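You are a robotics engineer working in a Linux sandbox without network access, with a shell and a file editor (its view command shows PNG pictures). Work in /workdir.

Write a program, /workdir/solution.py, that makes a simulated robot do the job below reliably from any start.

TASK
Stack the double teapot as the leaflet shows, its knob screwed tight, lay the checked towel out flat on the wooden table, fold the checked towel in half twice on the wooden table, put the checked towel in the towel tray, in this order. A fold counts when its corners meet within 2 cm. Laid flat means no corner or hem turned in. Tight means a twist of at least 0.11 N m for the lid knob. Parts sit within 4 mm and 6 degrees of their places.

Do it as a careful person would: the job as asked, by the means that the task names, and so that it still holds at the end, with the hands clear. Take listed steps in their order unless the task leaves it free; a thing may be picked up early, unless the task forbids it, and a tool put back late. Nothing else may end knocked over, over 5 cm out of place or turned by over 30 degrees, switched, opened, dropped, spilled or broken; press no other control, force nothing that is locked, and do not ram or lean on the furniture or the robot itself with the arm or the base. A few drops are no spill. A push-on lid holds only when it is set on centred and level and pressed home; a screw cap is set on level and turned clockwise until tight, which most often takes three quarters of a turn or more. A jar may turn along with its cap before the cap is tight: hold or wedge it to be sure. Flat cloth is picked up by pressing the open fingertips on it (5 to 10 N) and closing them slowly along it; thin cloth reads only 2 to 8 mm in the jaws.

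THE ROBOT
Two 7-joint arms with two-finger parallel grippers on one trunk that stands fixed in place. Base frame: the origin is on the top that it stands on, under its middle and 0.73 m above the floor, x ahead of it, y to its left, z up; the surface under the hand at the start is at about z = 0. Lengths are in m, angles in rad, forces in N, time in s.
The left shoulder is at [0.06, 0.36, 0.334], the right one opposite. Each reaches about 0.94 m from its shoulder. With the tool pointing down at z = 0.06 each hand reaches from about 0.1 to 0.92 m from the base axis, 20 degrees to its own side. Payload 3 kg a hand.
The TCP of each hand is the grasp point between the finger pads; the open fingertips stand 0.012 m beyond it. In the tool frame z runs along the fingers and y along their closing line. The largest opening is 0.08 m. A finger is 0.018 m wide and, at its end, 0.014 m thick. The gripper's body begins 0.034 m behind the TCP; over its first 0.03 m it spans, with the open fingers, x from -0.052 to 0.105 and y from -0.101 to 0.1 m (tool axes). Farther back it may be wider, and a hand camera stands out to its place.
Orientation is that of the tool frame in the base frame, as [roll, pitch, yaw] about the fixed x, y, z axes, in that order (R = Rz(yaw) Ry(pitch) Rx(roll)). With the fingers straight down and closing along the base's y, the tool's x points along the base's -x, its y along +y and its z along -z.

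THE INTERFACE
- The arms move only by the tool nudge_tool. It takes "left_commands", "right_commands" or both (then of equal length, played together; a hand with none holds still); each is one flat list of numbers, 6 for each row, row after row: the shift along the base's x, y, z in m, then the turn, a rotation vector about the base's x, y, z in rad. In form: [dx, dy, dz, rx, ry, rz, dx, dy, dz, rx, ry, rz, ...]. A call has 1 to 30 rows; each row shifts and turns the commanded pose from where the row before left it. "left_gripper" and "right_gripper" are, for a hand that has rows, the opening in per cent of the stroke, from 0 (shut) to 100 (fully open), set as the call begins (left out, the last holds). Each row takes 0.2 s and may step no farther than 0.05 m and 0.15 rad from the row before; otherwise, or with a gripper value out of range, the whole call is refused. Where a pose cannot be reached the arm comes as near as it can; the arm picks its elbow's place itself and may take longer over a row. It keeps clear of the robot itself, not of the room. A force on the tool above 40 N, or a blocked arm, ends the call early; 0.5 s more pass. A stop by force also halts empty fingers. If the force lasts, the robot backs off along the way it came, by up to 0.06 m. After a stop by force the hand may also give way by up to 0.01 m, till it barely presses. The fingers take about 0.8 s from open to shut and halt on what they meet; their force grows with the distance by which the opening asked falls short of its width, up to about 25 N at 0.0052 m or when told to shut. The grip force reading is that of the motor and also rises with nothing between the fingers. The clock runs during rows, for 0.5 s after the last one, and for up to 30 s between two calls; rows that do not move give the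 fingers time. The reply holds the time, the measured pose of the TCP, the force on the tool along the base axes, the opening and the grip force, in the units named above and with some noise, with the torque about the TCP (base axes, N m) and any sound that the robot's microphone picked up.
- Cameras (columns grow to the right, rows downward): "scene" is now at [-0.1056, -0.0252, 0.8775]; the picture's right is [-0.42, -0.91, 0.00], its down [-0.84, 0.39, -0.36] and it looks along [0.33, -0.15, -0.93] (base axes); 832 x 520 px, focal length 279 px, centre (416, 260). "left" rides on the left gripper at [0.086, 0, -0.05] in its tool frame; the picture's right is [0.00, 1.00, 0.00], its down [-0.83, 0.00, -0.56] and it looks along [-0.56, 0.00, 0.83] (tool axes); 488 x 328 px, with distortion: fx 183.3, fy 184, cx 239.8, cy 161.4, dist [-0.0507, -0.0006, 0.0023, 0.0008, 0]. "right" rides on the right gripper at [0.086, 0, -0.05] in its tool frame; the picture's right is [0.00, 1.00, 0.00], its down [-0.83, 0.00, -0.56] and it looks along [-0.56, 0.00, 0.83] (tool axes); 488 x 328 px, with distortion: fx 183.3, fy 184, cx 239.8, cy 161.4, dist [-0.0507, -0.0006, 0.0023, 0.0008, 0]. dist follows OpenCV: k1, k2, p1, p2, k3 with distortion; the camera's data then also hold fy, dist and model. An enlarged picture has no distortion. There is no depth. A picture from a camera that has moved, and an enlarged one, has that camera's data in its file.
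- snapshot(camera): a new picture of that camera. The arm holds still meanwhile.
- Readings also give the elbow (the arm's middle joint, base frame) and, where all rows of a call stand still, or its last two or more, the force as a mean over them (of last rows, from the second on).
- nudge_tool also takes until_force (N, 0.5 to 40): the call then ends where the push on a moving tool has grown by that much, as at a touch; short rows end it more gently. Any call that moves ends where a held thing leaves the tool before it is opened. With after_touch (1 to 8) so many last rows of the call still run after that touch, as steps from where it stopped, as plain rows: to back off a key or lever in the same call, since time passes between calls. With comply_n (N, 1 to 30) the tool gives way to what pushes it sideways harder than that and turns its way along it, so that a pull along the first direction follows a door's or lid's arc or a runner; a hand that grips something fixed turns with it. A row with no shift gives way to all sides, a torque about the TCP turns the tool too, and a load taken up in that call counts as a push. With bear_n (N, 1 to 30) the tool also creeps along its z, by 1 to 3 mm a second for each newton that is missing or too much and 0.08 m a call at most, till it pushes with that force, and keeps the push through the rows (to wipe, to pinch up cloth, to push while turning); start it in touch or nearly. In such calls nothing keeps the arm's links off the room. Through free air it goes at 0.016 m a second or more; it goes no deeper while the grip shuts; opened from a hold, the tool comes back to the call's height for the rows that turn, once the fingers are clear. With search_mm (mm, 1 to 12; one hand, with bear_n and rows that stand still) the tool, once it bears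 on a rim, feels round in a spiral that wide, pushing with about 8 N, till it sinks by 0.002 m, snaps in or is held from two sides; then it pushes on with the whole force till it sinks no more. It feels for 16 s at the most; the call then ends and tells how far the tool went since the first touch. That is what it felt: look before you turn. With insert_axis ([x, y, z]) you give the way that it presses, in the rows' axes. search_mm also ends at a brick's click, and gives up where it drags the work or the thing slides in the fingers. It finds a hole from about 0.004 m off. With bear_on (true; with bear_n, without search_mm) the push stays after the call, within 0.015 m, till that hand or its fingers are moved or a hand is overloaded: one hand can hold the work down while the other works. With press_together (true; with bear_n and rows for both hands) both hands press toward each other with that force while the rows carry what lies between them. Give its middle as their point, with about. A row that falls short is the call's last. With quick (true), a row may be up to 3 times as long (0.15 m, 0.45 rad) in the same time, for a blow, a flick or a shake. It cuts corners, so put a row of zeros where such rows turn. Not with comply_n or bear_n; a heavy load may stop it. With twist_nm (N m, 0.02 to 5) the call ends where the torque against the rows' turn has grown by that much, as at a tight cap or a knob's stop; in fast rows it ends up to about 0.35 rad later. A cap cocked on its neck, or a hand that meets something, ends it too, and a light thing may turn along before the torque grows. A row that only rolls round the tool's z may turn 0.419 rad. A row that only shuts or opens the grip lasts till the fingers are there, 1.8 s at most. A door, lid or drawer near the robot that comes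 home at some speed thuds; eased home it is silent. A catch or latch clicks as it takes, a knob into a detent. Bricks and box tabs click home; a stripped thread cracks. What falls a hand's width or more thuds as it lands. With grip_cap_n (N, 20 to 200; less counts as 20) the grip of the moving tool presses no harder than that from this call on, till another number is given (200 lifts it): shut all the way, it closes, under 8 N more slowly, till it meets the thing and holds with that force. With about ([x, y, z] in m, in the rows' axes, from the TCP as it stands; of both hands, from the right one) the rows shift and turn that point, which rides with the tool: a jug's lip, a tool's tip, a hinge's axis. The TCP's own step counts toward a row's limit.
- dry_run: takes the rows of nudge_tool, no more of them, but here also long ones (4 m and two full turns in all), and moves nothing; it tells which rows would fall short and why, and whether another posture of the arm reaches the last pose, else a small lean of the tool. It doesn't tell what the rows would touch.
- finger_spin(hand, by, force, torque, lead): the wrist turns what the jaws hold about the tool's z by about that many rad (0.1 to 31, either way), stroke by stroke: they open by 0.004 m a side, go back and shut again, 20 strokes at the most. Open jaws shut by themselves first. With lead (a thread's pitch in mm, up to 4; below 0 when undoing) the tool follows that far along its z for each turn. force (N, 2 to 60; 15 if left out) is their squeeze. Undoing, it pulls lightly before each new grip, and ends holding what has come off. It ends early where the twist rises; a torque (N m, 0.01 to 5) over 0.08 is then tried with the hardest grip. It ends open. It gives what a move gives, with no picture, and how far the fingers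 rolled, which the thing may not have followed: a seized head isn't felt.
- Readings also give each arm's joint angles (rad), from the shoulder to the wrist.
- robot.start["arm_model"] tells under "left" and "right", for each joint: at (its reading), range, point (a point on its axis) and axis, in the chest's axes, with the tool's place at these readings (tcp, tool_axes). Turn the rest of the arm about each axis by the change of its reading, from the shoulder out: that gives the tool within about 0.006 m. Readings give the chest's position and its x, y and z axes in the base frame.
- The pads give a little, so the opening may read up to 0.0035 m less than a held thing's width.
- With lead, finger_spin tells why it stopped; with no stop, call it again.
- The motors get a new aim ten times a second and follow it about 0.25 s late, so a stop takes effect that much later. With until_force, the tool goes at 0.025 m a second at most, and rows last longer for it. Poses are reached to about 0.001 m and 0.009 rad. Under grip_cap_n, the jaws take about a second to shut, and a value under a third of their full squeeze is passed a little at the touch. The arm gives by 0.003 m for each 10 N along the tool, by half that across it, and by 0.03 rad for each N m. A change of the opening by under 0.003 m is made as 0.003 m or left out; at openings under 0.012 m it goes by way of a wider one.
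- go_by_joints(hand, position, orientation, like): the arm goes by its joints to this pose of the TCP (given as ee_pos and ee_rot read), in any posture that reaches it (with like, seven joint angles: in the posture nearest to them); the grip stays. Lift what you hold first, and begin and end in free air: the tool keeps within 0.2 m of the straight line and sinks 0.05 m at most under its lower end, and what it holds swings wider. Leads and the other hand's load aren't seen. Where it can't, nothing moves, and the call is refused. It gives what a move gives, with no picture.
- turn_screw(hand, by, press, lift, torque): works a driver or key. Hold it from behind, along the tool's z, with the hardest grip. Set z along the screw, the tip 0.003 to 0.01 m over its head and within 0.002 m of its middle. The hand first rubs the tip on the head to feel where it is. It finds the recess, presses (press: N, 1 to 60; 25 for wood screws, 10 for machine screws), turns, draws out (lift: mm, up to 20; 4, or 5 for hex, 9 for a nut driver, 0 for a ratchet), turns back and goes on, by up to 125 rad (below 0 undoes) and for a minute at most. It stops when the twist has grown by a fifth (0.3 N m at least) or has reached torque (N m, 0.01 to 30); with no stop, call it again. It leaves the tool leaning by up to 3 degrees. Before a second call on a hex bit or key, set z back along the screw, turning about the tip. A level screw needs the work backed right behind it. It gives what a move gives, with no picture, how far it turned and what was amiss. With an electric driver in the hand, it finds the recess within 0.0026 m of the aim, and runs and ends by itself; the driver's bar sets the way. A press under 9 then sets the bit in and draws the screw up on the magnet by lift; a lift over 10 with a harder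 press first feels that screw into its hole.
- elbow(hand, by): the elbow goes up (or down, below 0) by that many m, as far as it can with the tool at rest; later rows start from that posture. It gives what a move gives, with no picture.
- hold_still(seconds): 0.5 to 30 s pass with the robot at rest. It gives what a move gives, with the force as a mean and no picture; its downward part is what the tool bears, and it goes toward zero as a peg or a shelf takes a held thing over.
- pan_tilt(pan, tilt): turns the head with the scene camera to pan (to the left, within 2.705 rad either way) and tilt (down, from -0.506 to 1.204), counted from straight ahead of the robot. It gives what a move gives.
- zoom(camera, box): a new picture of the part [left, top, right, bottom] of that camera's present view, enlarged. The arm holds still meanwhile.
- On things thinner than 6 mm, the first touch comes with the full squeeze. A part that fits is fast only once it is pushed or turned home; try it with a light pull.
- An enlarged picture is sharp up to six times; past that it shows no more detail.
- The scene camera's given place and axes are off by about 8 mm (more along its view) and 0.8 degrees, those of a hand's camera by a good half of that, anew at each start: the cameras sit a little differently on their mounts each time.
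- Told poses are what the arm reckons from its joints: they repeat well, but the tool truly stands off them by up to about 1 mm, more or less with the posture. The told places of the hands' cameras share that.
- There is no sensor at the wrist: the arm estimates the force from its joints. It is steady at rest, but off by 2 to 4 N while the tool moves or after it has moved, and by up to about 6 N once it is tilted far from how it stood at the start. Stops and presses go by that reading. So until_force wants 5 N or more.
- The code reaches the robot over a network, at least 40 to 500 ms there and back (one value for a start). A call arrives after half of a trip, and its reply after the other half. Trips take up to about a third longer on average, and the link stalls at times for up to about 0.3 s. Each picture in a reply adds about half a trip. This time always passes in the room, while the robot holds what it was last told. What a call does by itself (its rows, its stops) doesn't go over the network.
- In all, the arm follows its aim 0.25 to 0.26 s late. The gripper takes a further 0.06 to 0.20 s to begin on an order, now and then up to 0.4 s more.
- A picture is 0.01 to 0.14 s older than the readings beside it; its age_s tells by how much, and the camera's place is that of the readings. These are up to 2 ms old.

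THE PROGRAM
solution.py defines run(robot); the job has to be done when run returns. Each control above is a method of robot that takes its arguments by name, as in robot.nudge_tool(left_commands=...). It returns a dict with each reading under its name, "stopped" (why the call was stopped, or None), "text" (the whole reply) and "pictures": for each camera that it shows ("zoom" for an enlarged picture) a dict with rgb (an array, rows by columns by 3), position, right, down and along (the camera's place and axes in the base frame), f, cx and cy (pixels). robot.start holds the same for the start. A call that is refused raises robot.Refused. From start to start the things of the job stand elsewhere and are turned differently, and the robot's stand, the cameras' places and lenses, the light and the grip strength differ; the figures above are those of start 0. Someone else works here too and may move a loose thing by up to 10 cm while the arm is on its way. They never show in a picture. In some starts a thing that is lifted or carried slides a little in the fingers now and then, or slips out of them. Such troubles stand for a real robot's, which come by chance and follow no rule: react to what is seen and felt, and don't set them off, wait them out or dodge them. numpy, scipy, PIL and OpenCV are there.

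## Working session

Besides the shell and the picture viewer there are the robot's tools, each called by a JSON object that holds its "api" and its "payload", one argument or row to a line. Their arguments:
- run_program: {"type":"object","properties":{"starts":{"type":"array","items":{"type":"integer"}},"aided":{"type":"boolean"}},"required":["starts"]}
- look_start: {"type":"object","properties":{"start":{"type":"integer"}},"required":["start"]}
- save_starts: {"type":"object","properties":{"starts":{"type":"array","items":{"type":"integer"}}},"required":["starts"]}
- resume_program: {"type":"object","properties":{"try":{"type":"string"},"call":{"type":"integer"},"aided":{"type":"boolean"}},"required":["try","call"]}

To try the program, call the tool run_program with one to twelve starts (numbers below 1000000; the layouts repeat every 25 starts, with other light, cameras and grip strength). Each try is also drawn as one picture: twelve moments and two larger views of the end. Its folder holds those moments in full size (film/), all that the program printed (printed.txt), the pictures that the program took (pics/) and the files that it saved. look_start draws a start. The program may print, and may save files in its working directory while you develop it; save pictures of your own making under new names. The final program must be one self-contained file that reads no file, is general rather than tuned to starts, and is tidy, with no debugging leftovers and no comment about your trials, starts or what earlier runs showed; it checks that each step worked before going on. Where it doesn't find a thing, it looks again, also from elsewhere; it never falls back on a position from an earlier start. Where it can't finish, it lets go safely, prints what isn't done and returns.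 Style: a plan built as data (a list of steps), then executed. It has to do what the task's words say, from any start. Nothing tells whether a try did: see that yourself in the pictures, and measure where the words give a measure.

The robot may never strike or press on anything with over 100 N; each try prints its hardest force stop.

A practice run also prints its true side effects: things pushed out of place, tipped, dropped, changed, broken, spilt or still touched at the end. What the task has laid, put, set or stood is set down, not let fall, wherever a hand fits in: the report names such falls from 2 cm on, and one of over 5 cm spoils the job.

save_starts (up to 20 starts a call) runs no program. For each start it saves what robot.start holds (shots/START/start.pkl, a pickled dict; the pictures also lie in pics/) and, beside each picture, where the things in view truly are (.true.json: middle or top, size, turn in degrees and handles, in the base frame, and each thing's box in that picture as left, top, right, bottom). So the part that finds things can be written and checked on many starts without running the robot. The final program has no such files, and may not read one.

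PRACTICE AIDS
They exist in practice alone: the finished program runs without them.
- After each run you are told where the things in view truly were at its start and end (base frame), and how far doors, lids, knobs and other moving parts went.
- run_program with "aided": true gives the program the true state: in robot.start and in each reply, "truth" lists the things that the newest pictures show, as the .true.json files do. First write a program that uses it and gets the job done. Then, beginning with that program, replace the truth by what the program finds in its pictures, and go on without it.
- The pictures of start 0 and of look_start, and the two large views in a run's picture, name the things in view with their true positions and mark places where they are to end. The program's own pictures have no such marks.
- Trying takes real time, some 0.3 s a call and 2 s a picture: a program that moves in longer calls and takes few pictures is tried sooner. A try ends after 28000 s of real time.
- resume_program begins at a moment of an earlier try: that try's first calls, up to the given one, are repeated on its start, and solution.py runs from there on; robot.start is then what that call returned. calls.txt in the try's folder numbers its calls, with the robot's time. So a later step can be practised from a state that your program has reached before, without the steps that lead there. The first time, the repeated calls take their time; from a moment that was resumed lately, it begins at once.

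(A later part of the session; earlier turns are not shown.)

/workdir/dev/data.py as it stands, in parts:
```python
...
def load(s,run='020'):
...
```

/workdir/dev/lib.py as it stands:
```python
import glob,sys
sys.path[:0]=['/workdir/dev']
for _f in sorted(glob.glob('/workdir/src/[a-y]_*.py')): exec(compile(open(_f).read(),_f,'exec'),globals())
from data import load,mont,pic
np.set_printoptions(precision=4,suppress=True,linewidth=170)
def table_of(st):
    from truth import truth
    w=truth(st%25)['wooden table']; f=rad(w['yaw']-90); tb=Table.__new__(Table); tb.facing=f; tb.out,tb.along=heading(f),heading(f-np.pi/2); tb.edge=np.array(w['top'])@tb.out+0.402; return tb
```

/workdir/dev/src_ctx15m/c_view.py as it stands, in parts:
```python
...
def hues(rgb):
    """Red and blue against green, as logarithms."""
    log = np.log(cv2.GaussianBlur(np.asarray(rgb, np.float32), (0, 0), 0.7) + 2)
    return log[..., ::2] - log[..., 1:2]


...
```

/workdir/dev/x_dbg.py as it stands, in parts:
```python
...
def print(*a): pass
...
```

```bash
cd /workdir; cat src/a_geom.py src/b_arm.py src/g_scene.py src/k_outline.py
```

```text
import contextlib
import itertools
from collections import namedtuple

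import cv2
import numpy as np
from scipy.ndimage import gaussian_filter1d, minimum_filter1d
from scipy.optimize import least_squares
from scipy.spatial import cKDTree
from scipy.spatial.transform import Rotation

# ---------------------------------------------------------------- geometry

UP = np.array([0.0, 0.0, 1.0])
Pose = namedtuple("Pose", "p R")
rad = np.radians


class Trouble(Exception):
    """A step did not work out and may be tried again."""


class Undone(Trouble):
    """What an earlier step achieved no longer holds."""


def norm(v):
    return np.linalg.norm(v, axis=-1)


def unit(v):
    v = np.asarray(v, float)
    return v / np.maximum(norm(v), 1e-12)[..., None]


def wrap(angle):
    return (angle + np.pi) % (2 * np.pi) - np.pi


def heading(angle):
    angle = np.asarray(angle, float)
    return np.stack([np.cos(angle), np.sin(angle), 0 * angle], -1)


def bearing(v):
    return np.arctan2(v[..., 1], v[..., 0])


def at_height(p, z):
    return np.array([p[0], p[1], z])


def level(v):
    return unit(at_height(v, 0))


def leaning(direction, angle):
    return np.sin(angle) * direction - np.cos(angle) * UP


def turn(rotvec):
    return Rotation.from_rotvec(rotvec).as_matrix()


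def turned(angle):
    return turn(UP * angle)


def rotvec(R):
    return Rotation.from_matrix(R).as_rotvec()


def angle_between(a, b):
    return np.arctan2(norm(np.cross(a, b)), np.dot(a, b))


def swing(a, b):
    """The least rotation that takes direction a to direction b."""
    return turn(unit(np.cross(a, b)) * angle_between(a, b))


def tool_rot(yaw, pointing=-UP):
    """Tool axes with the camera side toward yaw, leaned so that the fingers point as given."""
    c, s = np.cos(yaw), np.sin(yaw)
    return swing(-UP, pointing) @ np.array([[c, s, 0], [s, -c, 0], [0, 0, -1.0]])


def tool_yaw(R):
    return bearing(swing(R[:, 2], -UP) @ R[:, 0])


def compose(a, b):
    return Pose(a.p + a.R @ b.p, a.R @ b.R)


def inverse(a):
    return Pose(-a.R.T @ a.p, a.R.T)


def shifted(pose, by):
    return Pose(pose.p + by, pose.R)


def about(pose, pivot, R):
    """The pose turned about a point, with both the point and the turn given in its own frame."""
    return compose(pose, Pose(pivot - R @ pivot, R))


def carry(pose, points):
    return pose.p + np.asarray(points) @ pose.R.T


# ---------------------------------------------------------------- arms

UPPER_ARM, FOREARM, WRIST_BACK, WRIST_SIDE = 0.3266, 0.3928, 0.207, 0.088
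STROKE = 0.08


class Rig:
    """The robot with its latest readings."""

    def __init__(self, robot):
        self.robot = robot
        self.state = dict(robot.start)
        self.left, self.right = Arm(self, "left", rad(135)), Arm(self, "right", rad(225))

    def call(self, control, **arguments):
        reply = getattr(self.robot, control)(**arguments)
        self.state.update(reply)
        return reply

    def play(self, rows, gap=None, **options):
        """Plays rows, given by arm. Tells whether a stop that was asked for ended them."""
        count = len(next(iter(rows.values())))
        for part in np.array_split(np.arange(count), (count + 29) // 30):
            arguments = dict(options)
            for arm, own in rows.items():
                arguments[arm.name + "_commands"] = np.asarray(own, float)[part].ravel().tolist()
                if gap is not None:
                    arguments[arm.name + "_gripper"] = float(np.clip(100 * gap / STROKE, 0, 100))
            stopped = self.call("nudge_tool", **arguments)["stopped"]
            if stopped and ("as was asked" in stopped or "by the amount" in stopped):
                return True
            if stopped:
                raise Trouble(stopped)
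        return False

    def follow(self, paths, speed=0.22, **options):
        """Moves arms together through their poses, easing in and out at each."""
        rows = {arm: [] for arm in paths}
        last = {arm: arm.pose for arm in paths}
        for goals in zip(*paths.values()):
            legs = {arm: arm.leg(last[arm], goal) for arm, goal in zip(paths, goals)}
            for arm, own in paced(legs, speed).items():
                rows[arm] += own
            last = dict(zip(paths, goals))
        self.play(rows, **options)
        for arm, goal in last.items():
            if norm(arm.pose.p - goal.p) > 0.015:
                raise Trouble("the %s arm falls short" % arm.name)

    def allows(self, paths):
        """Asks the robot whether its arms could go through these poses."""
        rows = {arm.name + "_commands": np.ravel([row_between(a, b) for a, b in zip([arm.pose] + poses, poses)]).tolist()
                for arm, poses in paths.items()}
        return not any("fall short" in key for key in self.robot.dry_run(**rows))


def row_between(a, b):
    return np.r_[b.p - a.p, rotvec(b.R @ a.R.T)]


def paced(legs, speed):
    """Rows for legs (functions from 0..1 to poses) that start and end slowly."""
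    effort = 0.0
    for leg in legs.values():
        poses = [leg(u) for u in np.linspace(0, 1, 9)]
        steps = np.array([row_between(a, b) for a, b in zip(poses, poses[1:])])
        effort = max(effort, 8 * norm(steps[:, :3]).max() / (0.2 * speed), 8 * norm(steps[:, 3:]).max() / 0.14)
    for count in itertools.count(1):
        shares = np.minimum(0.5 * np.minimum(np.arange(1, count + 1), np.arange(count, 0, -1)), 1.0)
        if shares.sum() >= effort:
            break
    marks = np.r_[0, np.cumsum(shares) / shares.sum()]
    poses = {arm: [leg(u) for u in marks] for arm, leg in legs.items()}
    return {arm: [row_between(a, b) for a, b in zip(own, own[1:])] for arm, own in poses.items()}


class Arm:
    def __init__(self, rig, name, middle_yaw):
        self.rig, self.name, self.middle_yaw = rig, name, middle_yaw
        self.shoulder = np.array(rig.state["chest position"]) + rig.state["arm_model"][name]["point"][0]
        self.mount, self.wood, self.load, self.misses = np.zeros(6), None, None, 0

    def reading(self, key):
        return np.array(self.rig.state[self.name + "_" + key], float)

    @property
    def pose(self):
        return Pose(self.reading("ee_pos"), Rotation.from_euler("xyz", self.reading("ee_rot")).as_matrix())

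    @property
    def gap(self):
        return float(self.reading("finger_gap"))

    def azimuth(self, p):
        return bearing(p - self.shoulder)

    def radius(self, p):
        return norm((p - self.shoulder)[:2])

    def roll(self, pose):
        """How far the last joint stands from the middle of its range."""
        return wrap(tool_yaw(pose.R) - self.azimuth(pose.p) - self.middle_yaw)

    def joints(self, pose):
        """Elbow and wrist for a pose, and how far the wrist is from the shoulder."""
        outward = unit(np.cross(pose.R[:, 2], heading(self.azimuth(pose.p) - np.pi / 2))) * -1
        wrist = pose.p - WRIST_BACK * pose.R[:, 2] - WRIST_SIDE * outward
        span, along = norm(wrist - self.shoulder), unit(wrist - self.shoulder)
        run = min((UPPER_ARM ** 2 - FOREARM ** 2 + span ** 2) / (2 * span), UPPER_ARM)
        rise = np.sqrt(max(UPPER_ARM ** 2 - run ** 2, 0))
        return self.shoulder + run * along + rise * unit(UP - along[2] * along), wrist, span

    def strain(self, pose):
        """1 where the arm would be stretched too far, -1 where it would be cramped or its elbow swing far back, else 0."""
        elbow, _, span = self.joints(pose)
        return int(span > 0.712) - int(span < 0.215 or (elbow - self.shoulder) @ heading(self.azimuth(pose.p)) < -0.165)

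    def reaches(self, pose):
        return not self.strain(pose) and abs(self.roll(pose)) < rad(152)

    def leg(self, a, b):
        """The way between two poses: straight if short, else round the shoulder."""
        start, sweep = self.azimuth(a.p), wrap(self.azimuth(b.p) - self.azimuth(a.p))
        yaw, spin = tool_yaw(a.R), sweep + self.roll(b) - self.roll(a)
        near = min(self.radius(a.p), self.radius(b.p))
        curved = self.radius((a.p + b.p) / 2) < min(near, 0.36) - 0.01

        def pose_at(u):
            p = a.p + u * (b.p - a.p)
            if curved:
                reach = self.radius(a.p) + u * (self.radius(b.p) - self.radius(a.p))
                p = at_height(self.shoulder + reach * heading(start + u * sweep), p[2])
            return Pose(p, tool_rot(yaw + u * spin, unit((1 - u) * a.R[:, 2] + u * b.R[:, 2])))

        return pose_at

    def go(self, *poses, **options):
        return self.rig.follow({self: poses}, **options)

    def nudge(self, by, count=1, spin=0.0, rest=0, **options):
        rows = [np.r_[np.asarray(by) / count, UP * spin / count]] * count + [np.zeros(6)] * rest
        return self.rig.play({self: rows}, **options)

    def set_gap(self, gap):
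        self.nudge(0 * UP, gap=gap)
        return self.gap


# ---------------------------------------------------------------- what stands where, and ways round it

def box_distance(points, low, high):
    beyond = np.maximum(low - points, points - high)
    return norm(np.maximum(beyond, 0)) + np.minimum(beyond.max(-1), 0)


def segment_distance(points, a, b):
    share = np.clip((points - a) @ (b - a) / ((b - a) @ (b - a) + 1e-12), 0, 1)
    return norm(points - a - share[:, None] * (b - a))


def within_reach(arm, pose):
    """The pose, drawn toward the shoulder or pushed from it till the arm reaches it."""
    step = -0.008 * arm.strain(pose) * heading(arm.azimuth(pose.p))
    for _ in range(40):
        if not arm.strain(pose):
            break
        pose = shifted(pose, step)
    return pose


class Scene:
    """The robot and all that it knows of the table."""

    def __init__(self, robot):
        self.rig = Rig(robot)
        self.left, self.right = self.arms = self.rig.left, self.rig.right
        self.table = self.board = self.leaflet = self.tray = self.towel = self.outline = None
        self.things, self.stacked = {}, [KETTLE]

    def obstacles(self, things=None, without=()):
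        """Points on all that stands on the table."""
        things = self.things if things is None else things
        solids = [(pose, kind.solid) for kind, pose in things.items() if kind not in without]
        solids += [(self.leaflet, LEAFLET_SOLID), (self.tray, TRAY_RIM)]
        return np.vstack([-UP] + [carry(pose, points) for pose, points in solids if pose is not None])

    def off_board(self, points):
        """How far points are outside the board's outline."""
        if self.board is None:
            return np.ones(points.shape[:-1])
        return box_distance(carry(inverse(self.board), points)[..., :2], -BOARD_HALF, BOARD_HALF)

    def headroom(self, tool, gap):
        """How far the fingers, and the rest of the hand, are above table and board."""
        corners = carry(tool, np.array([box(*corner) for corner in hand_boxes(gap)]))
        heights = (corners[..., 2] - BOARD_TOP * (self.off_board(corners) < 0.003)).min(1)
        return heights[:4].min(), heights[4:].min()

    def room(self, arm, tool, gap, points):
        """The least distance from the hand and the arm to the points."""
        elbow, wrist, _ = arm.joints(tool)
        knuckle = tool.p - WRIST_BACK * tool.R[:, 2]
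        links = min(segment_distance(points, a, b).min() - radius
                    for a, b, radius in ((knuckle, wrist, 0.065), (wrist, elbow, 0.07), (elbow, arm.shoulder, 0.08)))
        local = carry(inverse(tool), points[norm(points - tool.p) < 0.25])
        hand = box_distance(local[:, None], *hand_boxes(gap).transpose(1, 0, 2)).min(initial=0.1)
        return min(links, hand, wrist[2] - 0.08, self.headroom(tool, gap)[1])

    def travel(self, arm, goal, **options):
        """Moves the arm to the goal by the lowest way that is clear, also for what it holds."""
        points, gap = self.obstacles(), max(arm.gap, options.get("gap", 0))
        tree, ways = cKDTree(points), []

        def room(tool):
            held = 1.0 if arm.load is None else tree.query(carry(compose(tool, arm.load.pose), arm.load.kind.solid))[0].min()
            return min(held, self.room(arm, tool, gap, points))

        start = arm.pose
        ends = [(end.p, 0.7 * room(end) - 0.001) for end in (start, goal)]
        for height in (0, 0.12, 0.17, 0.22, 0.27, 0.32, 0.38):
            stops = [within_reach(arm, Pose(at_height(end.p, height), end.R)) for end in (start, goal) if height > end.p[2] + 0.01] + [goal]
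            poses = [arm.leg(a, b)(u) for a, b in zip([start] + stops, stops)
                     for u in np.linspace(0, 1, 3 + int(norm(b.p - a.p) / 0.02 + abs(arm.roll(b) - arm.roll(a)) / 0.2))]
            slack = min(room(pose) - min([0.02] + [least + 0.15 * norm(pose.p - p) for p, least in ends]) for pose in poses)
            ways.append((slack, stops))
            if slack >= 0:
                break
        slack, stops = best(ways)[0]
        if slack < -0.012:
            raise Trouble("no clear way for the %s arm" % arm.name)
        arm.go(*stops, **options)


# ---------------------------------------------------------------- seeing the towel

LONG, SHORT = 0.392, 0.292
STEP = 0.002


class Outline:
    """The towel's border, anticlockwise in even steps, as far as a view shows it."""

    def __init__(self, table, view, middle, reach, cell=0.0015):
        axis = np.arange(-reach, reach, cell)
        points = at_height(middle, 0.003) + np.stack(np.meshgrid(axis, axis, [0.0]), -1)[:, :, 0]
        checks = grown(view.paint("check", points), -0.002 / cell)
        cloth = view.paint("cloth", points) | view.paint("pale", points) & (points @ table.out < table.edge - 0.008)
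        mask = cloth & grown(checks, 0.03 / cell)
        for cells in (-1, 3, -5, 3):
            mask = grown(mask, cells)
        mask = largest(mask)
        if mask.sum() * cell ** 2 < 0.001:
            raise Trouble("the towel is not in view")
        border = max(cv2.findContours(mask.astype(np.uint8), cv2.RETR_EXTERNAL, cv2.CHAIN_APPROX_NONE)[0], key=len)[::-1, 0]
        line = gaussian_filter1d(points[border[:, 1], border[:, 0]] * [1, 1, 0], 0.002 / cell, axis=0, mode="wrap")
        run = np.r_[0, np.cumsum(norm(np.diff(line, axis=0)))]
        picks = np.searchsorted(run, np.arange(0, run[-1], STEP))
        clear = grown(np.pad(view.sees(points)[1:-1, 1:-1], 1), -0.005 / cell)
        self.points, self.seen = line[picks], clear[border[picks, 1], border[picks, 0]]
        self.area, self.middle = cv2.contourArea(border) * cell ** 2, points[mask].mean(0) * [1, 1, 0]

    def between(self, first, last):
        return np.roll(self.points, -first, 0)[:(last - first) % len(self.points)]

    def tip(self, index, near=4, far=20):
        """The corner near a point of the border: where the lines of its two legs, from near to far steps off, cross."""
        legs = [np.array_split(self.points[(index + side * np.arange(near, far)) % len(self.points)], 2) for side in (1, -1)]
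        (a, u), (b, v) = [(np.vstack(leg).mean(0), unit(leg[1].mean(0) - leg[0].mean(0))) for leg in legs]
        crossing = np.cross(u, v)[2]
        return a + u * np.cross(b - a, v)[2] / crossing if crossing > 0.5 else self.points[index]

    def blunt(self, corner):
        """How much of a corner is missing."""
        return norm(self.points - self.tip(norm(self.points - corner).argmin(), 14, 40)).min()

    def farthest(self, direction):
        return int(np.where(self.seen, self.points @ direction, -np.inf).argmax())

    def corners(self):
        """Where the border turns sharply outward."""
        ahead, behind = (unit(np.roll(self.points, -side * 18, 0) - self.points) for side in (1, -1))
        angles = np.arctan2(np.cross(ahead, behind)[:, 2], (ahead * behind).sum(1)) % (2 * np.pi)
        return np.flatnonzero((angles == minimum_filter1d(angles, 36, mode="wrap")) & (angles < rad(118)) & self.seen)

    def corner_near(self, point):
        tips = [self.tip(index) for index in self.corners()]
        if not tips or norm(tips - point).min() > 0.04:
            raise Trouble("a corner of the towel is not where it should be")
        return tips[norm(tips - point).argmin()]

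    def hems(self):
        """The short sides that lie stretched out, each as its two corners in clockwise order."""
        for first, last in itertools.permutations(self.corners(), 2):
            ends, points = np.array([self.tip(last), self.tip(first)]), self.between(first, last)
            roughness = np.median(np.abs(np.cross(unit(ends[1] - ends[0]), points - ends[0])[:, 2]))
            if abs(norm(ends[1] - ends[0]) - SHORT) < 0.025 and roughness < 0.006:
                yield ends

    def quadrangle(self, along):
        """The four corners, anticlockwise from the one that lies back along the direction and to its right."""
        angle = rad(cv2.minAreaRect(self.points[:, :2].astype(np.float32))[2])
        angle = bearing(along) + wrap(4 * (angle - bearing(along))) / 4
        return np.array([self.tip(self.farthest(heading(angle + rad(45 + 90 * i)))) for i in (2, 3, 0, 1)])

    def flanks(self, point, axis):
        """The border to the right and to the left of a point on the axis."""
        across = np.cross(axis, UP)
        offsets = (self.points[np.abs((self.points - point) @ axis) < 0.012] - point) @ across
        if not (offsets.size and offsets.min() < 0 < offsets.max()):
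            raise Trouble("the towel is no longer where it was")
        return point + np.outer([np.median(offsets[offsets > 0]), np.median(offsets[offsets < 0])], across)

    def misfit(self, corners):
        """How far the border is from the figure with these corners, and the corners from the border."""
        sides = np.min([segment_distance(self.points, a, b) for a, b in zip(corners, np.roll(corners, 1, 0))], axis=0)
        return max(sides.max(), cKDTree(self.points).query(corners)[0].max())

    def still_lies(self, arm, point):
        """Whether the arm's camera shows cloth and bare table round the point where the outline has them."""
        spots = at_height(point, 0.003) + sheet([-0.07, -0.07, 0], [0.14, 0, 0], [0, 0.14, 0], 0.005)
        view, border = look(arm, spots), self.points[:, :2].astype(np.float32)
        spots = spots[view.sees(spots)]
        depths = np.array([cv2.pointPolygonTest(border, spot[:2].tolist(), True) for spot in spots])
        bare = view.paint("wood", spots)
        return (bare & (depths > 0.008)).sum() + (view.paint("check", spots) & (depths < -0.022)).sum() < 28


def sides_of(corners):
    """The lengths of a quadrangle's sides, from its first corner on."""
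    return norm(np.roll(corners, -1, 0) - corners)


def corner_in_view(scene, near, direction):
    """The corner of the towel that lies on the table toward the direction, as the right hand's camera sees it from where it is."""
    outline = Outline(scene.table, look(scene.right, at_height(near, 0.003) + box([-0.08, -0.08, 0], [0.08, 0.08, 0])), near, 0.09)
    return outline.corner_near(outline.points[outline.farthest(direction)])


def drawn_in(arm, pose):
    """The pose drawn well toward the arm's shoulder, clear of the other hand."""
    return Pose(at_height(arm.shoulder + 0.4 * heading(arm.azimuth(pose.p) + rad(10)), max(pose.p[2], 0.16)), pose.R)


def park_left(scene):
    arm = scene.left
    if arm.radius(arm.pose.p) > 0.45:
        scene.travel(arm, drawn_in(arm, arm.pose), gap=STROKE)
    if norm(arm.pose.p - PARKED.p) > 0.01:
        scene.travel(arm, PARKED, gap=STROKE)


def see_towel(scene, reach=0.25):
    """The towel's whole outline from above; also looks for it where it is not expected."""
    table = scene.table
    park_left(scene)
    places = [scene.towel + a * table.along + b * table.out for a, b in ((0, 0), (-0.2, 0), (0.1, -0.15))]
    for height in (0.24 + reach / 2, 0.46, 0.46, 0.46):
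        scene.travel(scene.right, overhead(scene, scene.towel, height), gap=STROKE)
        view = look_at_patch(scene, scene.towel, reach, reach)
        try:
            outline = Outline(table, view, scene.towel, 1.4 * reach)
        except Trouble:
            places.append(places.pop(0))
            scene.towel, reach = places[0], 0.35
            continue
        scene.towel, reach = outline.middle, max(reach, 0.3)
        if outline.seen.all():
            table.measure_edge(view, outline.middle)
            return outline
    raise Trouble("the towel is not wholly in view")
```

```bash
cd /workdir; cat src/c_view.py | head -160; ls runs/153_start2/pics | head -50; cat dev/x_w.py; cat dev/rq; cat mx
```

```text
# ---------------------------------------------------------------- cameras

HAND_CAMERA = Pose(np.array([0.086, 0.0, -0.05]), np.array([[0, -0.8275, -0.5615], [1, 0, 0], [0, -0.5615, 0.8275]]))
DIRECTIONS = 8


def hand_pixels(tool, points):
    """Where points fall in the plain picture of a hand camera."""
    local = carry(inverse(compose(tool, HAND_CAMERA)), points)
    xy = local[:, :2] / np.maximum(local[:, 2:], 1e-3)
    return 183.6 * xy * (1 - 0.05 * np.minimum((xy ** 2).sum(1, keepdims=True), 3)) + [240, 162]


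def sample(image, pixels, outside=0.0):
    """Interpolated values of an image at an array of pixel positions."""
    flat = pixels.reshape(-1, 2)
    padded = np.zeros(((len(flat) // 512 + 1) * 512, 2), np.float32)
    padded[:len(flat)] = np.clip(flat, -9, 9999)
    values = cv2.remap(image, padded.reshape(-1, 512, 2), None, cv2.INTER_LINEAR, borderValue=(outside,) * 4)
    return values.reshape((-1,) + image.shape[2:])[:len(flat)].reshape(pixels.shape[:-1] + image.shape[2:])


def disc(radius):
    return cv2.getStructuringElement(cv2.MORPH_ELLIPSE, (2 * int(radius) + 1,) * 2)


def hues(rgb):
    """Red and blue against green, as logarithms."""
    log = np.log(cv2.GaussianBlur(np.asarray(rgb, np.float32), (0, 0), 0.7) + 2)
    return log[..., ::2] - log[..., 1:2]


def wood_hue(rgb):
    """The hue of the table in this light: the commonest warm one."""
    values = hues(rgb).reshape(-1, 2)
    wood = np.array([0.24, -0.4])
    for reach in (0.25, 0.15, 0.08, 0.08):
        wood = np.median(np.vstack([values[norm(values - wood) < reach], wood]), axis=0)
    return wood


def colour_classes(rgb, wood):
    red, blue = np.moveaxis(hues(rgb) - wood, -1, 0)
    cool = blue > 0.16 - 0.15 * np.clip(red, -0.4, 0)
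    grey = cool & (red > -0.42) & (red < 0.05)
    wooden = ~cool & (blue > -0.5) & (red > -0.2) & (red < 0.4)
    level = rgb.mean(2) / np.median(rgb.mean(2)[wooden] if wooden.any() else rgb)
    reddish = (red > 0.2) & (blue > 0.15)
    white = np.median(blue[reddish]) if reddish.sum() > 30 else 0.37
    pale = (blue > 0.6 * white) & (red > -0.5 * white - 0.15) & (level > 0.2)
    cloth = pale & (blue < white + 0.1 + 0.2 * np.maximum(red, 0)) & (red > -0.5 * white - 0.09)
    cloth |= (red > 0.2) & (blue > 0.22 * white) & (blue < white + 0.3) & (level > 0.15)
    classes = dict(wood=wooden, cool=cool, grey=grey, dark=grey & (level < 0.85), light=grey & (level > 0.6), blue=cool & (red < -0.42),
                   yellow=(blue <= -0.5) & (red < 0.18), pale=pale, cloth=cloth,
                   check=cloth & (blue > 0.8 * white) & (red > 0.13 - 0.5 * white))
    return {name: mask.astype(np.float32) for name, mask in classes.items()}


class View:
    """An enlarged picture with its camera, corrected by the measured error of the camera's mount."""

    def __init__(self, picture, mount, wood):
        self.told = Pose(np.array(picture["position"]), Rotation.from_matrix(
            np.column_stack([picture[key] for key in ("right", "down", "along")])).as_matrix())
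        self.f, self.centre = picture["f"], np.array([picture["cx"], picture["cy"]]) - 0.5
        self.rgb = cv2.GaussianBlur(np.asarray(picture["rgb"], np.float32), (0, 0), 0.9)
        self.clear = np.zeros(self.rgb.shape[:2], np.float32)
        self.clear[3:-3, 3:-3] = 1
        level = cv2.GaussianBlur(self.rgb.mean(2), (0, 0), 3)[..., None] + 0.2 * np.median(self.rgb) + 3
        self.slopes = [cv2.Sobel(self.rgb, -1, *order, scale=0.125) / level for order in ((1, 0), (0, 1))]
        self.colours, self.spreads = colour_classes(self.rgb, wood), {}
        self.remount(mount)

    def remount(self, mount):
        self.camera = compose(self.told, Pose(mount[:3], turn(mount[3:])))
        return self

    def project(self, points):
        local = (points - self.camera.p) @ self.camera.R
        return self.f * local[..., :2] / np.maximum(local[..., 2:], 1e-3) + self.centre

    def scale(self, point):
        """Pixels to the metre at a point."""
        return self.f / max((point - self.camera.p) @ self.camera.R[:, 2], 1e-3)

    def on_plane(self, pixels, z):
        rays = np.concatenate([(pixels - self.centre) / self.f, np.ones(pixels.shape[:-1] + (1,))], -1) @ self.camera.R.T
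        return self.camera.p + rays * (z - self.camera.p[2]) / np.minimum(rays[..., 2:], -1e-3)

    def sees(self, points):
        return sample(self.clear, self.project(points)) > 0.5

    def hide(self, points, margin=2):
        """Leaves out the part of the picture that a convex body covers."""
        hull = cv2.convexHull(np.clip(self.project(points), -9999, 9999).round().astype(np.int32))
        cv2.fillConvexPoly(self.clear, hull, 0)
        cv2.polylines(self.clear, [hull], True, 0, 2 * margin)

    def paint(self, colour, points):
        """At which of the points a colour shows."""
        return sample(self.colours[colour] * self.clear, self.project(points)) > 0.5

    def edge(self, dx, dy, normals):
        """From 0 to 1: how clearly slopes make an edge across the normals."""
        across = ((dx * normals[..., :1] + dy * normals[..., 1:]) ** 2).mean(-1)
        total = (dx ** 2 + dy ** 2).mean(-1) + 1e-9
        return (across / total) ** 4 * across / (across + 0.035 ** 2), np.sqrt(across)

    def spread(self, reach):
        """For each direction, the clearest edge within reach of each pixel."""
        if reach not in self.spreads:
            normals = heading(np.arange(DIRECTIONS) * np.pi / DIRECTIONS)[:, :2].astype(np.float32)
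            self.spreads[reach] = np.array([cv2.dilate(self.edge(*self.slopes, n)[0], disc(reach)) for n in normals])
        return self.spreads[reach]

    def match(self, pixels, normals, reach):
        """For points of a contour: the edge that each belongs to, and how clear that is."""
        steps = np.linspace(-reach - 1, reach + 1, 2 * int(reach + 1) * 2 + 1)
        probes = pixels[:, None] + steps[:, None] * normals[:, None]
        clarity, height = self.edge(*(sample(s, probes) for s in self.slopes), normals[:, None])
        before, here, after = height[:, :-2], height[:, 1:-1], height[:, 2:]
        merit = clarity[:, 1:-1] * np.sqrt(here) * ((here >= before) & (here > after)) / (1 + 2 * (steps[1:-1] / reach) ** 2)
        best = np.arange(len(pixels)), merit.argmax(1)
        fine = 0.5 * (before - after)[best] / np.minimum((before + after - 2 * here)[best], -1e-9)
        offset = steps[1:-1][best[1]] + np.clip(fine, -0.5, 0.5) * (steps[1] - steps[0])
        return pixels + offset[:, None] * normals, clarity[:, 1:-1][best] * (merit[best] > 0)


def hand_boxes(gap):
    """The hand as boxes (low and high corners) in the tool's frame; the fingers come first."""
    fingers = [((-wide, gap / 2, back), (wide, gap / 2 + thick, front))
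               for wide, thick, back, front in ((0.009, 0.016, -0.01, 0.012), (0.011, 0.027, -0.034, -0.01))]
    fingers += [((low[0], -high[1], low[2]), (high[0], -low[1], high[2])) for low, high in fingers]
    return np.array(fingers + [((-0.027, -0.101, -0.11), (0.027, 0.101, -0.034)), ((-0.052, -0.02, -0.11), (0, 0.02, -0.034)),
                               ((0, -0.025, -0.11), (0.112, 0.025, -0.034)), ((-0.046, -0.046, -0.2), (0.046, 0.046, -0.11))])


def box(low, high):
    return np.array(list(itertools.product(*zip(low, high))))


def look(arm, points=None):
    """An enlarged picture of the points, or of all in sight, by the arm's camera."""
    pixels = np.array([[0, 0], [488, 328]]) if points is None else np.clip(hand_pixels(arm.pose, points), 0, [488, 328])
    middle, size = (pixels.min(0) + pixels.max(0)) / 2, np.ptp(pixels, axis=0)
    half = np.array([244, 164]) * np.clip(max(size / [488, 328]), 1 / 6, 1)
    middle = np.clip(middle, half, [488, 328] - half)
    frame = [int(round(v)) for v in np.r_[middle - half, middle + half]]
    picture = arm.rig.call("zoom", camera=arm.name, box=frame)["pictures"]["zoom"]
    if arm.wood is None:
        arm.wood = wood_hue(picture["rgb"])
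    view = View(picture, arm.mount, arm.wood)
    for low, high in hand_boxes(arm.gap)[:4]:
        view.hide(carry(arm.pose, box(low, high)), 4)
    return view


062_zoom.json
062_zoom.png
064_zoom.json
064_zoom.png
069_zoom.json
069_zoom.png
094_zoom.json
094_zoom.png
096_zoom.json
096_zoom.png
103_zoom.json
103_zoom.png
106_zoom.json
106_zoom.png
116_zoom.json
116_zoom.png
118_zoom.json
118_zoom.png
119_zoom.json
119_zoom.png
123_zoom.json
123_zoom.png
127_zoom.json
127_zoom.png
130_zoom.json
130_zoom.png
142_zoom.json
142_zoom.png
144_zoom.json
144_zoom.png
147_zoom.json
147_zoom.png
149_zoom.json
149_zoom.png
157_zoom.json
157_zoom.png
159_zoom.json
159_zoom.png
169_zoom.json
169_zoom.png
171_zoom.json
171_zoom.png
177_zoom.json
177_zoom.png
181_zoom.json
181_zoom.png
import json
_D={}
def rec(sc,label,**k):
    if 'checked towel' not in _TR: return
    T=sc.table; B=np.array([T.along,T.out,UP]).T; f=lambda p:np.round(1000*np.asarray(p)@B,1).tolist()
    _D.setdefault(label,[]).append(dict(C=f(truth()),top=_TR['checked towel']['top_z'],l=f(sc.left.pose.p),r=f(sc.right.pose.p),g=[sc.left.gap,sc.right.gap],c=_N[0],t=sc.rig.state['t'],**{a:f(b) for a,b in k.items()})); json.dump(_D,open('data.json','w'))
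def stage(sc,label):
    if label not in('held 2','half','end','hung','held 4','in','free'): return
    if label!='free': sc.right.rig.call('zoom',camera='right',box=[0,0,488,328])
    rec(sc,label)
def seen(sc,corner,b): sc.corner=corner; rec(sc,'seen',corner=corner,beyond=b)
_wrap('look_at_towel',lambda r,sc,*a:rec(sc,'look',quad=r))
def towel_only(robot,*more):
    sc=fake_scene(robot)
    carry_out(sc,[Step('lay',lay_flat,(),2),Step('fold once',fold_once,(),1),Step('fold again',fold_twice,(),1)]+[Step(f.__name__,f,(),1) for f in more])
    return sc
_lies=lies
def lies(sc,form):
    # loose teapot parts lie beside the towel only in towel-only runs
    if form is SPREAD or not LOOSE: return _lies(sc,form)
    m=Outline.misfit; Outline.misfit=lambda *a:0
    try: return _lies(sc,form)
    finally: Outline.misfit=m
LOOSE=True
#!/usr/bin/env python
# rq scale RUN_startN:pic ... : rectified pictures with outline and quadrangle
import sys; sys.path.insert(0,'/workdir/dev')
from t_corner import *
from truth import truth
M={int(f.split('start')[1].split('/')[0]):json.load(open(f)) for f in sorted(glob.glob('/workdir/runs/*/mount.json'))}
ims=[]; cell=float(sys.argv[1])/1000; T0,T1,S0,S1=[float(x)/1000 for x in sys.argv[2].split(',')]
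for a in sys.argv[3:]:
    run,st,cs=a.split(':'); st=int(st); w=truth(st%25)['wooden table']; f=rad(w['yaw']-90); out,along=heading(f),heading(f-np.pi/2)
    for c in cs.split(','):
        base='/workdir/runs/%s_start%d/pics/%03d_zoom'%(run,st,int(c)); P=json.load(open(base+'.json')); P['rgb']=cv2.imread(base+'.png')[...,::-1].copy()
        v=View(P,np.array(M[st][0]),np.array(M[st][1])); 
        al=np.array(P['along']); mid=np.array(P['position'])-al*P['position'][2]/al[2]
        t,s=np.meshgrid(np.arange(T0,T1,cell),np.arange(S1,S0,-cell)); pts=t[...,None]*along+s[...,None]*out+UP*0.003
        uv=v.project(pts).astype(np.float32); im=cv2.remap(P['rgb'],uv[...,0],uv[...,1],cv2.INTER_LINEAR); im=np.clip(im*(110/im[im.sum(2)>0].mean()),0,255).astype(np.uint8)
        px=lambda p:(int((p@along-T0)/cell+.5),int((S1-p@out)/cell+.5))
        try:
            o=Outline(table_of(st),v,(T0+T1)/2*along+(S0+S1)/2*out,0.3); q=o.quadrangle(along)
            for p in o.points: cv2.circle(im,px(p),0,(0,255,0),-1)
            for p in q: cv2.circle(im,px(p),2,(0,0,255),-1)
            print(st,c,np.round(1000*q@np.array([along,out]).T).astype(int).tolist())
        except Trouble as e: print(e)
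        ims.append(im)
cv2.imwrite('/workdir/pics/m0.png',np.hstack(ims)[...,::-1])
#!/bin/bash
cd /workdir; python dev/gen.py; ./mk dev/x_dbg.py dev/x_state.py dev/x_t.py "$@" dev/x_e.py
```

```bash
cd /workdir; grep -n "zoom" runs/153_start2/calls.txt | head -20; python - <<'E'
import json
d=json.load(open('/workdir/runs/153_start2/data.json'))
for k in ('held 2','half','seen','end'):
    print(k,d[k][0])
E
```

```text
3:3 8.0 s zoom
5:5 14.2 s zoom
13:13 32.1 s zoom
15:15 38.6 s zoom
23:23 54.5 s zoom
26:26 63.5 s zoom
46:46 114.3 s zoom
48:48 115.7 s zoom
52:52 128.2 s zoom
72:72 174.1 s zoom
74:74 178.1 s zoom
80:80 189.8 s zoom
82:82 193.7 s zoom
91:91 205.8 s zoom
93:93 212.4 s zoom
94:94 212.8 s zoom
97:97 218.6 s zoom
101:101 226.2 s zoom
103:103 229.1 s zoom
114:114 250.2 s zoom
held 2 {'C': [[315.0, 645.0, 22.0], [322.0, 253.0, 1.0], [320.0, 242.0, 1.0], [317.0, 635.0, 14.0]], 'top': 0.031, 'l': [-500.0, 440.2, 459.2], 'r': [259.6, 618.5, 20.3], 'g': [0.0802, 0.0027], 'c': 45, 't': 205.6}
half {'C': [[316.0, 507.0, 153.0], [324.0, 369.0, 1.0], [323.0, 357.0, 1.0], [321.0, 497.0, 141.0]], 'top': 0.157, 'l': [-500.0, 440.2, 459.2], 'r': [259.0, 490.5, 136.2], 'g': [0.0802, 0.0027], 'c': 47, 't': 212.2}
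seen {'C': [[317.0, 506.0, 153.0], [324.0, 369.0, 1.0], [323.0, 357.0, 1.0], [321.0, 496.0, 141.0]], 'top': 0.157, 'l': [-500.0, 440.2, 459.2], 'r': [259.0, 490.5, 136.2], 'g': [0.0802, 0.0027], 'c': 48, 't': 212.2, 'corner': [297.6, 331.3, 0.0], 'beyond': [71.0, 0.0, 0.0]}
end {'C': [[288.0, 386.0, 48.0], [325.0, 367.0, 1.0], [323.0, 356.0, 1.0], [290.0, 349.0, 29.0]], 'top': 0.048, 'l': [-500.1, 440.2, 459.2], 'r': [233.0, 371.1, 26.3], 'g': [0.0802, 0.0027], 'c': 51, 't': 218.3}
```

```bash
cd /workdir; python - <<'E'
import cv2,numpy as np
a=cv2.imread('runs/153_start2/pics/094_zoom.png'); b=cv2.imread('runs/153_start2/pics/096_zoom.png')
print(a.shape,b.shape)
h=500
r=lambda x:cv2.resize(x,(int(x.shape[1]*h/x.shape[0]),h))
cv2.imwrite('pics/m1.png',np.hstack([r(a),r(b)]))
E
dev/rq 0.6 180,420,220,460 153:2:96
```

```text
(327, 488, 3) (327, 488, 3)
2 96 [[192, 360], [181, 381], [209, 597], [195, 590]]
```

View /workdir/pics/m1.png

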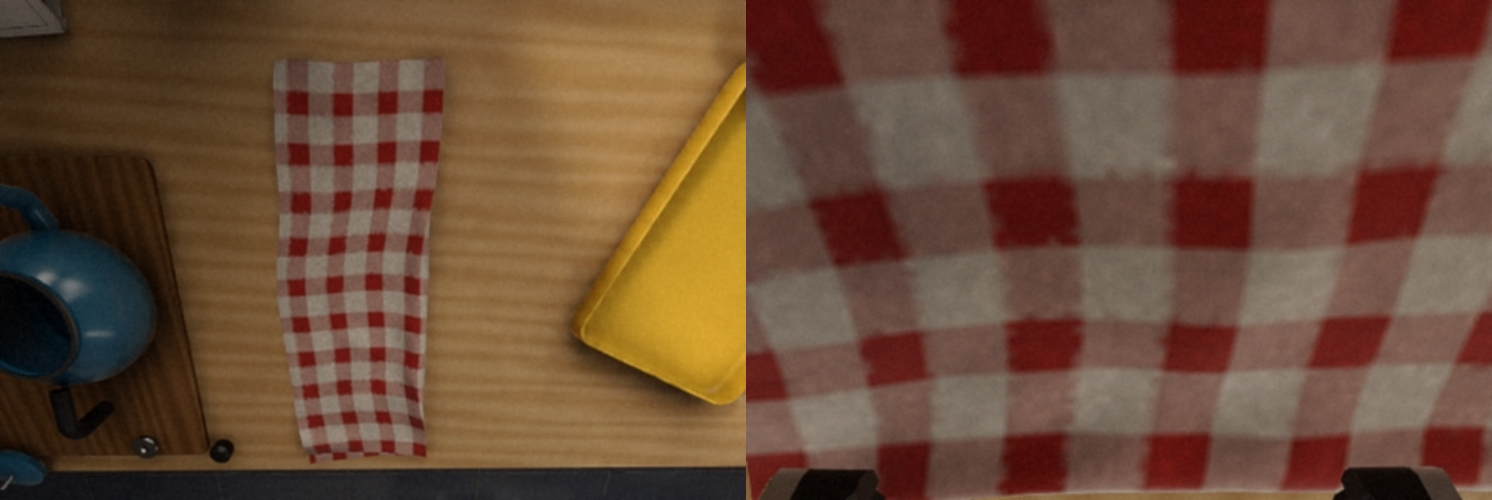

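```bash
cd /workdir; python - <<'E'
import cv2,numpy as np
a=cv2.imread('runs/153_start2/pics/118_zoom.png'); b=cv2.imread('runs/153_start2/pics/119_zoom.png')
h=400
r=lambda x:cv2.resize(x,(int(x.shape[1]*h/x.shape[0]),h))
cv2.imwrite('pics/m1.png',np.hstack([r(a),r(b)]))
E
dev/rq 0.6 180,420,220,460 153:2:119; python - <<'E'
import cv2,numpy as np
a=cv2.imread('/workdir/pics/m1.png'); b=cv2.imread('/workdir/pics/m0.png')
cv2.imwrite('/workdir/pics/m1.png',np.hstack([a,cv2.resize(b,(400,400))]))
E
```

```text
2 119 [[250, 330], [295, 328], [324, 470], [324, 470]]
```

View /workdir/pics/m1.png

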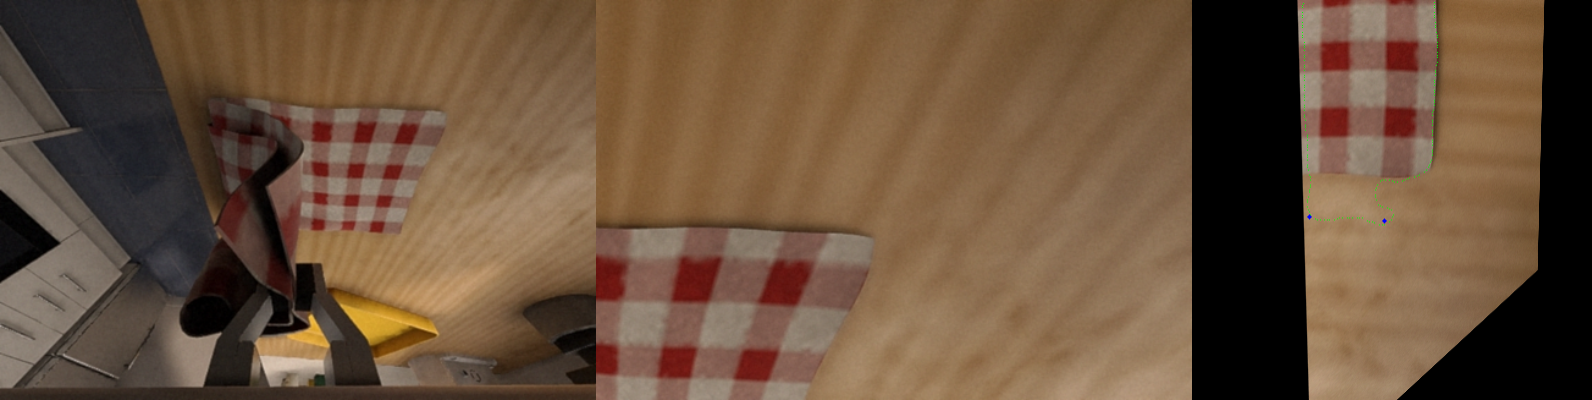

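```bash
cd /workdir; cat dev/t_corner.py | head -40; cat > /tmp/a.py <<'E'
import sys; sys.path.insert(0,'/workdir/dev')
from t_corner import *
M={int(f.split('start')[1].split('/')[0]):json.load(open(f)) for f in sorted(glob.glob('/workdir/runs/*/mount.json'))}
rgb=cv2.imread('/workdir/runs/153_start2/pics/119_zoom.png')[...,::-1].copy()
h=hues(cv2.GaussianBlur(rgb.astype(np.float32),(0,0),.9))-np.array(M[2][1])
for n,(x,y) in dict(white=(190,207),white2=(100,250),pink=(200,235),red=(155,228),wood=(100,100),woodnear=(250,195),glare=(215,300),glare2=(260,290),glare3=(400,250)).items():
    print(n,h[y-2:y+3,x-2:x+3].mean((0,1)).round(2),rgb[y,x])
E
python /tmp/a.py; grep -n "def grown" -A8 src/*.py; grep -n "def largest" -A8 src/*.py; cat src/f_table.py
```

```text
from lib import *
import json,glob
def picture(run,st,call):
    d='/workdir/runs/%s_start%d'%(run,st); zs=[int(l.split()[0]) for l in open(d+'/calls.txt') if l.split()[-1]=='zoom']; P=sorted(glob.glob(d+'/pics/*_zoom.png'))[-len(zs):]
    f=P[zs.index(call)]; j=json.load(open(f[:-3]+'json')); j['rgb']=cv2.imread(f)[...,::-1].copy(); return j
if __name__=='__main__':
    M={int(f.split('start')[1].split('/')[0]):json.load(open(f)) for f in glob.glob('/workdir/runs/*/mount.json')}
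    from truth import truth
    for st in (1,4,5,6,8,11,12,13):
        f=rad(truth(st)['wooden table']['yaw']-90); out,along=heading(f),heading(f-np.pi/2)
        for d in json.load(open('/workdir/runs/095_start%d/data.json'%st))['look']:
            C=np.array(d['C'])/1000@np.array([along,out,UP])
            if norm(C[0]-C[1])<0.3: continue
            o=Outline(View(picture('095',st,d['c']),np.array(M[st][0]),np.array(M[st][1])),C.mean(0),0.35); r=[]
            for c in C:
                i=norm(o.points-c).argmin(); legs=[o.points[(i+side*np.arange(14,40))%len(o.points)] for side in (1,-1)]
                (a,u),(b,v)=[(l.mean(0),unit(l[13:].mean(0)-l[:13].mean(0))) for l in legs]; t=a+u*np.cross(b-a,v)[2]/np.cross(u,v)[2]
                r.append('%d/%d'%(1000*norm(o.points-t).min(),1000*norm((t-c)[:2])))
            print(st,d['c'],*r,int(1000*norm(C[0]-C[3])),d['top'],end=' | ')
        print()
white [-0.21  0.37] [145 130 114]
white2 [-0.18  0.35] [142 126 110]
pink [0.02 0.34] [114  81  69]
red [1.16 0.26] [101  22  17]
wood [0.01 0.  ] [130  95  58]
woodnear [-0.04  0.13] [131 102  68]
glare [-0.12  0.23] [172 141 110]
glare2 [-0.12  0.2 ] [166 136 102]
glare3 [-0.09  0.19] [139 109  81]
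src/f_table.py:16:def grown(mask, cells):
src/f_table.py-17-    """The mask grown by that many cells, or shrunk if they are below 0."""
src/f_table.py-18-    return (cv2.dilate if cells > 0 else cv2.erode)(mask.astype(np.uint8), disc(abs(cells))) > 0
src/f_table.py-19-
src/f_table.py-20-
src/f_table.py-21-def filled(mask):
src/f_table.py-22-    return cv2.fillConvexPoly(np.zeros(mask.shape, np.uint8), cv2.convexHull(cv2.findNonZero(mask.astype(np.uint8))), 1) > 0
src/f_table.py-23-
src/f_table.py-24-
src/f_table.py:11:def largest(mask):
src/f_table.py-12-    _, labels, stats, _ = cv2.connectedComponentsWithStats(mask.astype(np.uint8))
src/f_table.py-13-    return labels == 1 + stats[1:, cv2.CC_STAT_AREA].argmax() if len(stats) > 1 else mask
src/f_table.py-14-
src/f_table.py-15-
src/f_table.py-16-def grown(mask, cells):
src/f_table.py-17-    """The mask grown by that many cells, or shrunk if they are below 0."""
src/f_table.py-18-    return (cv2.dilate if cells > 0 else cv2.erode)(mask.astype(np.uint8), disc(abs(cells))) > 0
src/f_table.py-19-
# ---------------------------------------------------------------- the table

CELL = 0.005
GRID = np.stack(np.meshgrid(np.arange(-0.15, 1.15, CELL), np.arange(-1.1, 0.6, CELL), [0.0]), -1)[:, :, 0]


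def painted(views, colour, points=GRID):
    return np.any([view.paint(colour, points) for view in views], axis=0)


def largest(mask):
    _, labels, stats, _ = cv2.connectedComponentsWithStats(mask.astype(np.uint8))
    return labels == 1 + stats[1:, cv2.CC_STAT_AREA].argmax() if len(stats) > 1 else mask


def grown(mask, cells):
    """The mask grown by that many cells, or shrunk if they are below 0."""
    return (cv2.dilate if cells > 0 else cv2.erode)(mask.astype(np.uint8), disc(abs(cells))) > 0


def filled(mask):
    return cv2.fillConvexPoly(np.zeros(mask.shape, np.uint8), cv2.convexHull(cv2.findNonZero(mask.astype(np.uint8))), 1) > 0


class Table:
    """Its top as far as it was seen, with the directions out (to the front edge) and along (to the right)."""

    def __init__(self, views):
        self.bare = largest(grown(grown(painted(views, "wood"), -1), 1))
        if self.bare.sum() * CELL ** 2 < 0.1:
            raise Trouble("the table is not in view")
        self.top = filled(self.bare)
        rim = GRID[self.bare & grown(~self.bare & painted(views, "cool") & ~grown(self.top, -5), 2)]
        angles = rad(np.arange(-20, 66, 0.5))
        depths = rim @ heading(angles).T
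        limits = np.percentile(depths, 95, axis=0)
        index = np.exp(-np.abs(depths - limits) / 0.012).sum(0).argmax()
        self.facing, self.edge = angles[index], np.median(depths[depths[:, index] > limits[index] - 0.025, index]) - CELL / 2
        self.out, self.along = heading(self.facing), heading(self.facing - np.pi / 2)

    def at_edge(self, point, beyond=0.0):
        return point + (self.edge + beyond - point @ self.out) * self.out

    def measure_edge(self, view, point):
        """Measures the edge more finely near the point, if the view shows it there: the wood's warmth ends at it."""
        steps = np.arange(-0.025, 0.025, 0.0005)
        points = self.at_edge(at_height(point, 0)) + np.arange(-0.2, 0.2, 0.005)[:, None, None] * self.along + steps[:, None] * self.out
        points = points[view.sees(points).all(1)]
        warmth = sample(view.rgb[..., 1] - view.rgb[..., 2], view.project(points))
        drops = -gaussian_filter1d(warmth, 4, order=1)
        found = steps[drops.argmax(1)][view.paint("wood", points)[:, :40].any(1) & ~view.paint("check", points)[:, 30:].any(1)]
        if len(found) > 12 and np.median(np.abs(found - np.median(found))) < 0.004:
            self.edge += np.median(found)

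    def spots(self, middle, reach, every=1):
        points = GRID[::every, ::every][grown(self.top, 2)[::every, ::every]]
        return points[norm((points - middle)[:, :2]) < reach]


def find_tray(views):
    """The tray's pose, with y along its length, or None unless all of it is in view."""
    points = GRID[largest(grown(grown(painted(views, "yellow", GRID + UP * TRAY_TOP), -1), 1))]
    if len(points) < 100:
        return None
    middle, size, angle = cv2.minAreaRect(points[:, :2].astype(np.float32))
    if np.abs(np.sort(size) - 2 * TRAY_HALF).max() > 0.025:
        return None
    return Pose(at_height(middle, 0), turned(rad(angle) + (size[0] > size[1]) * np.pi / 2))
```

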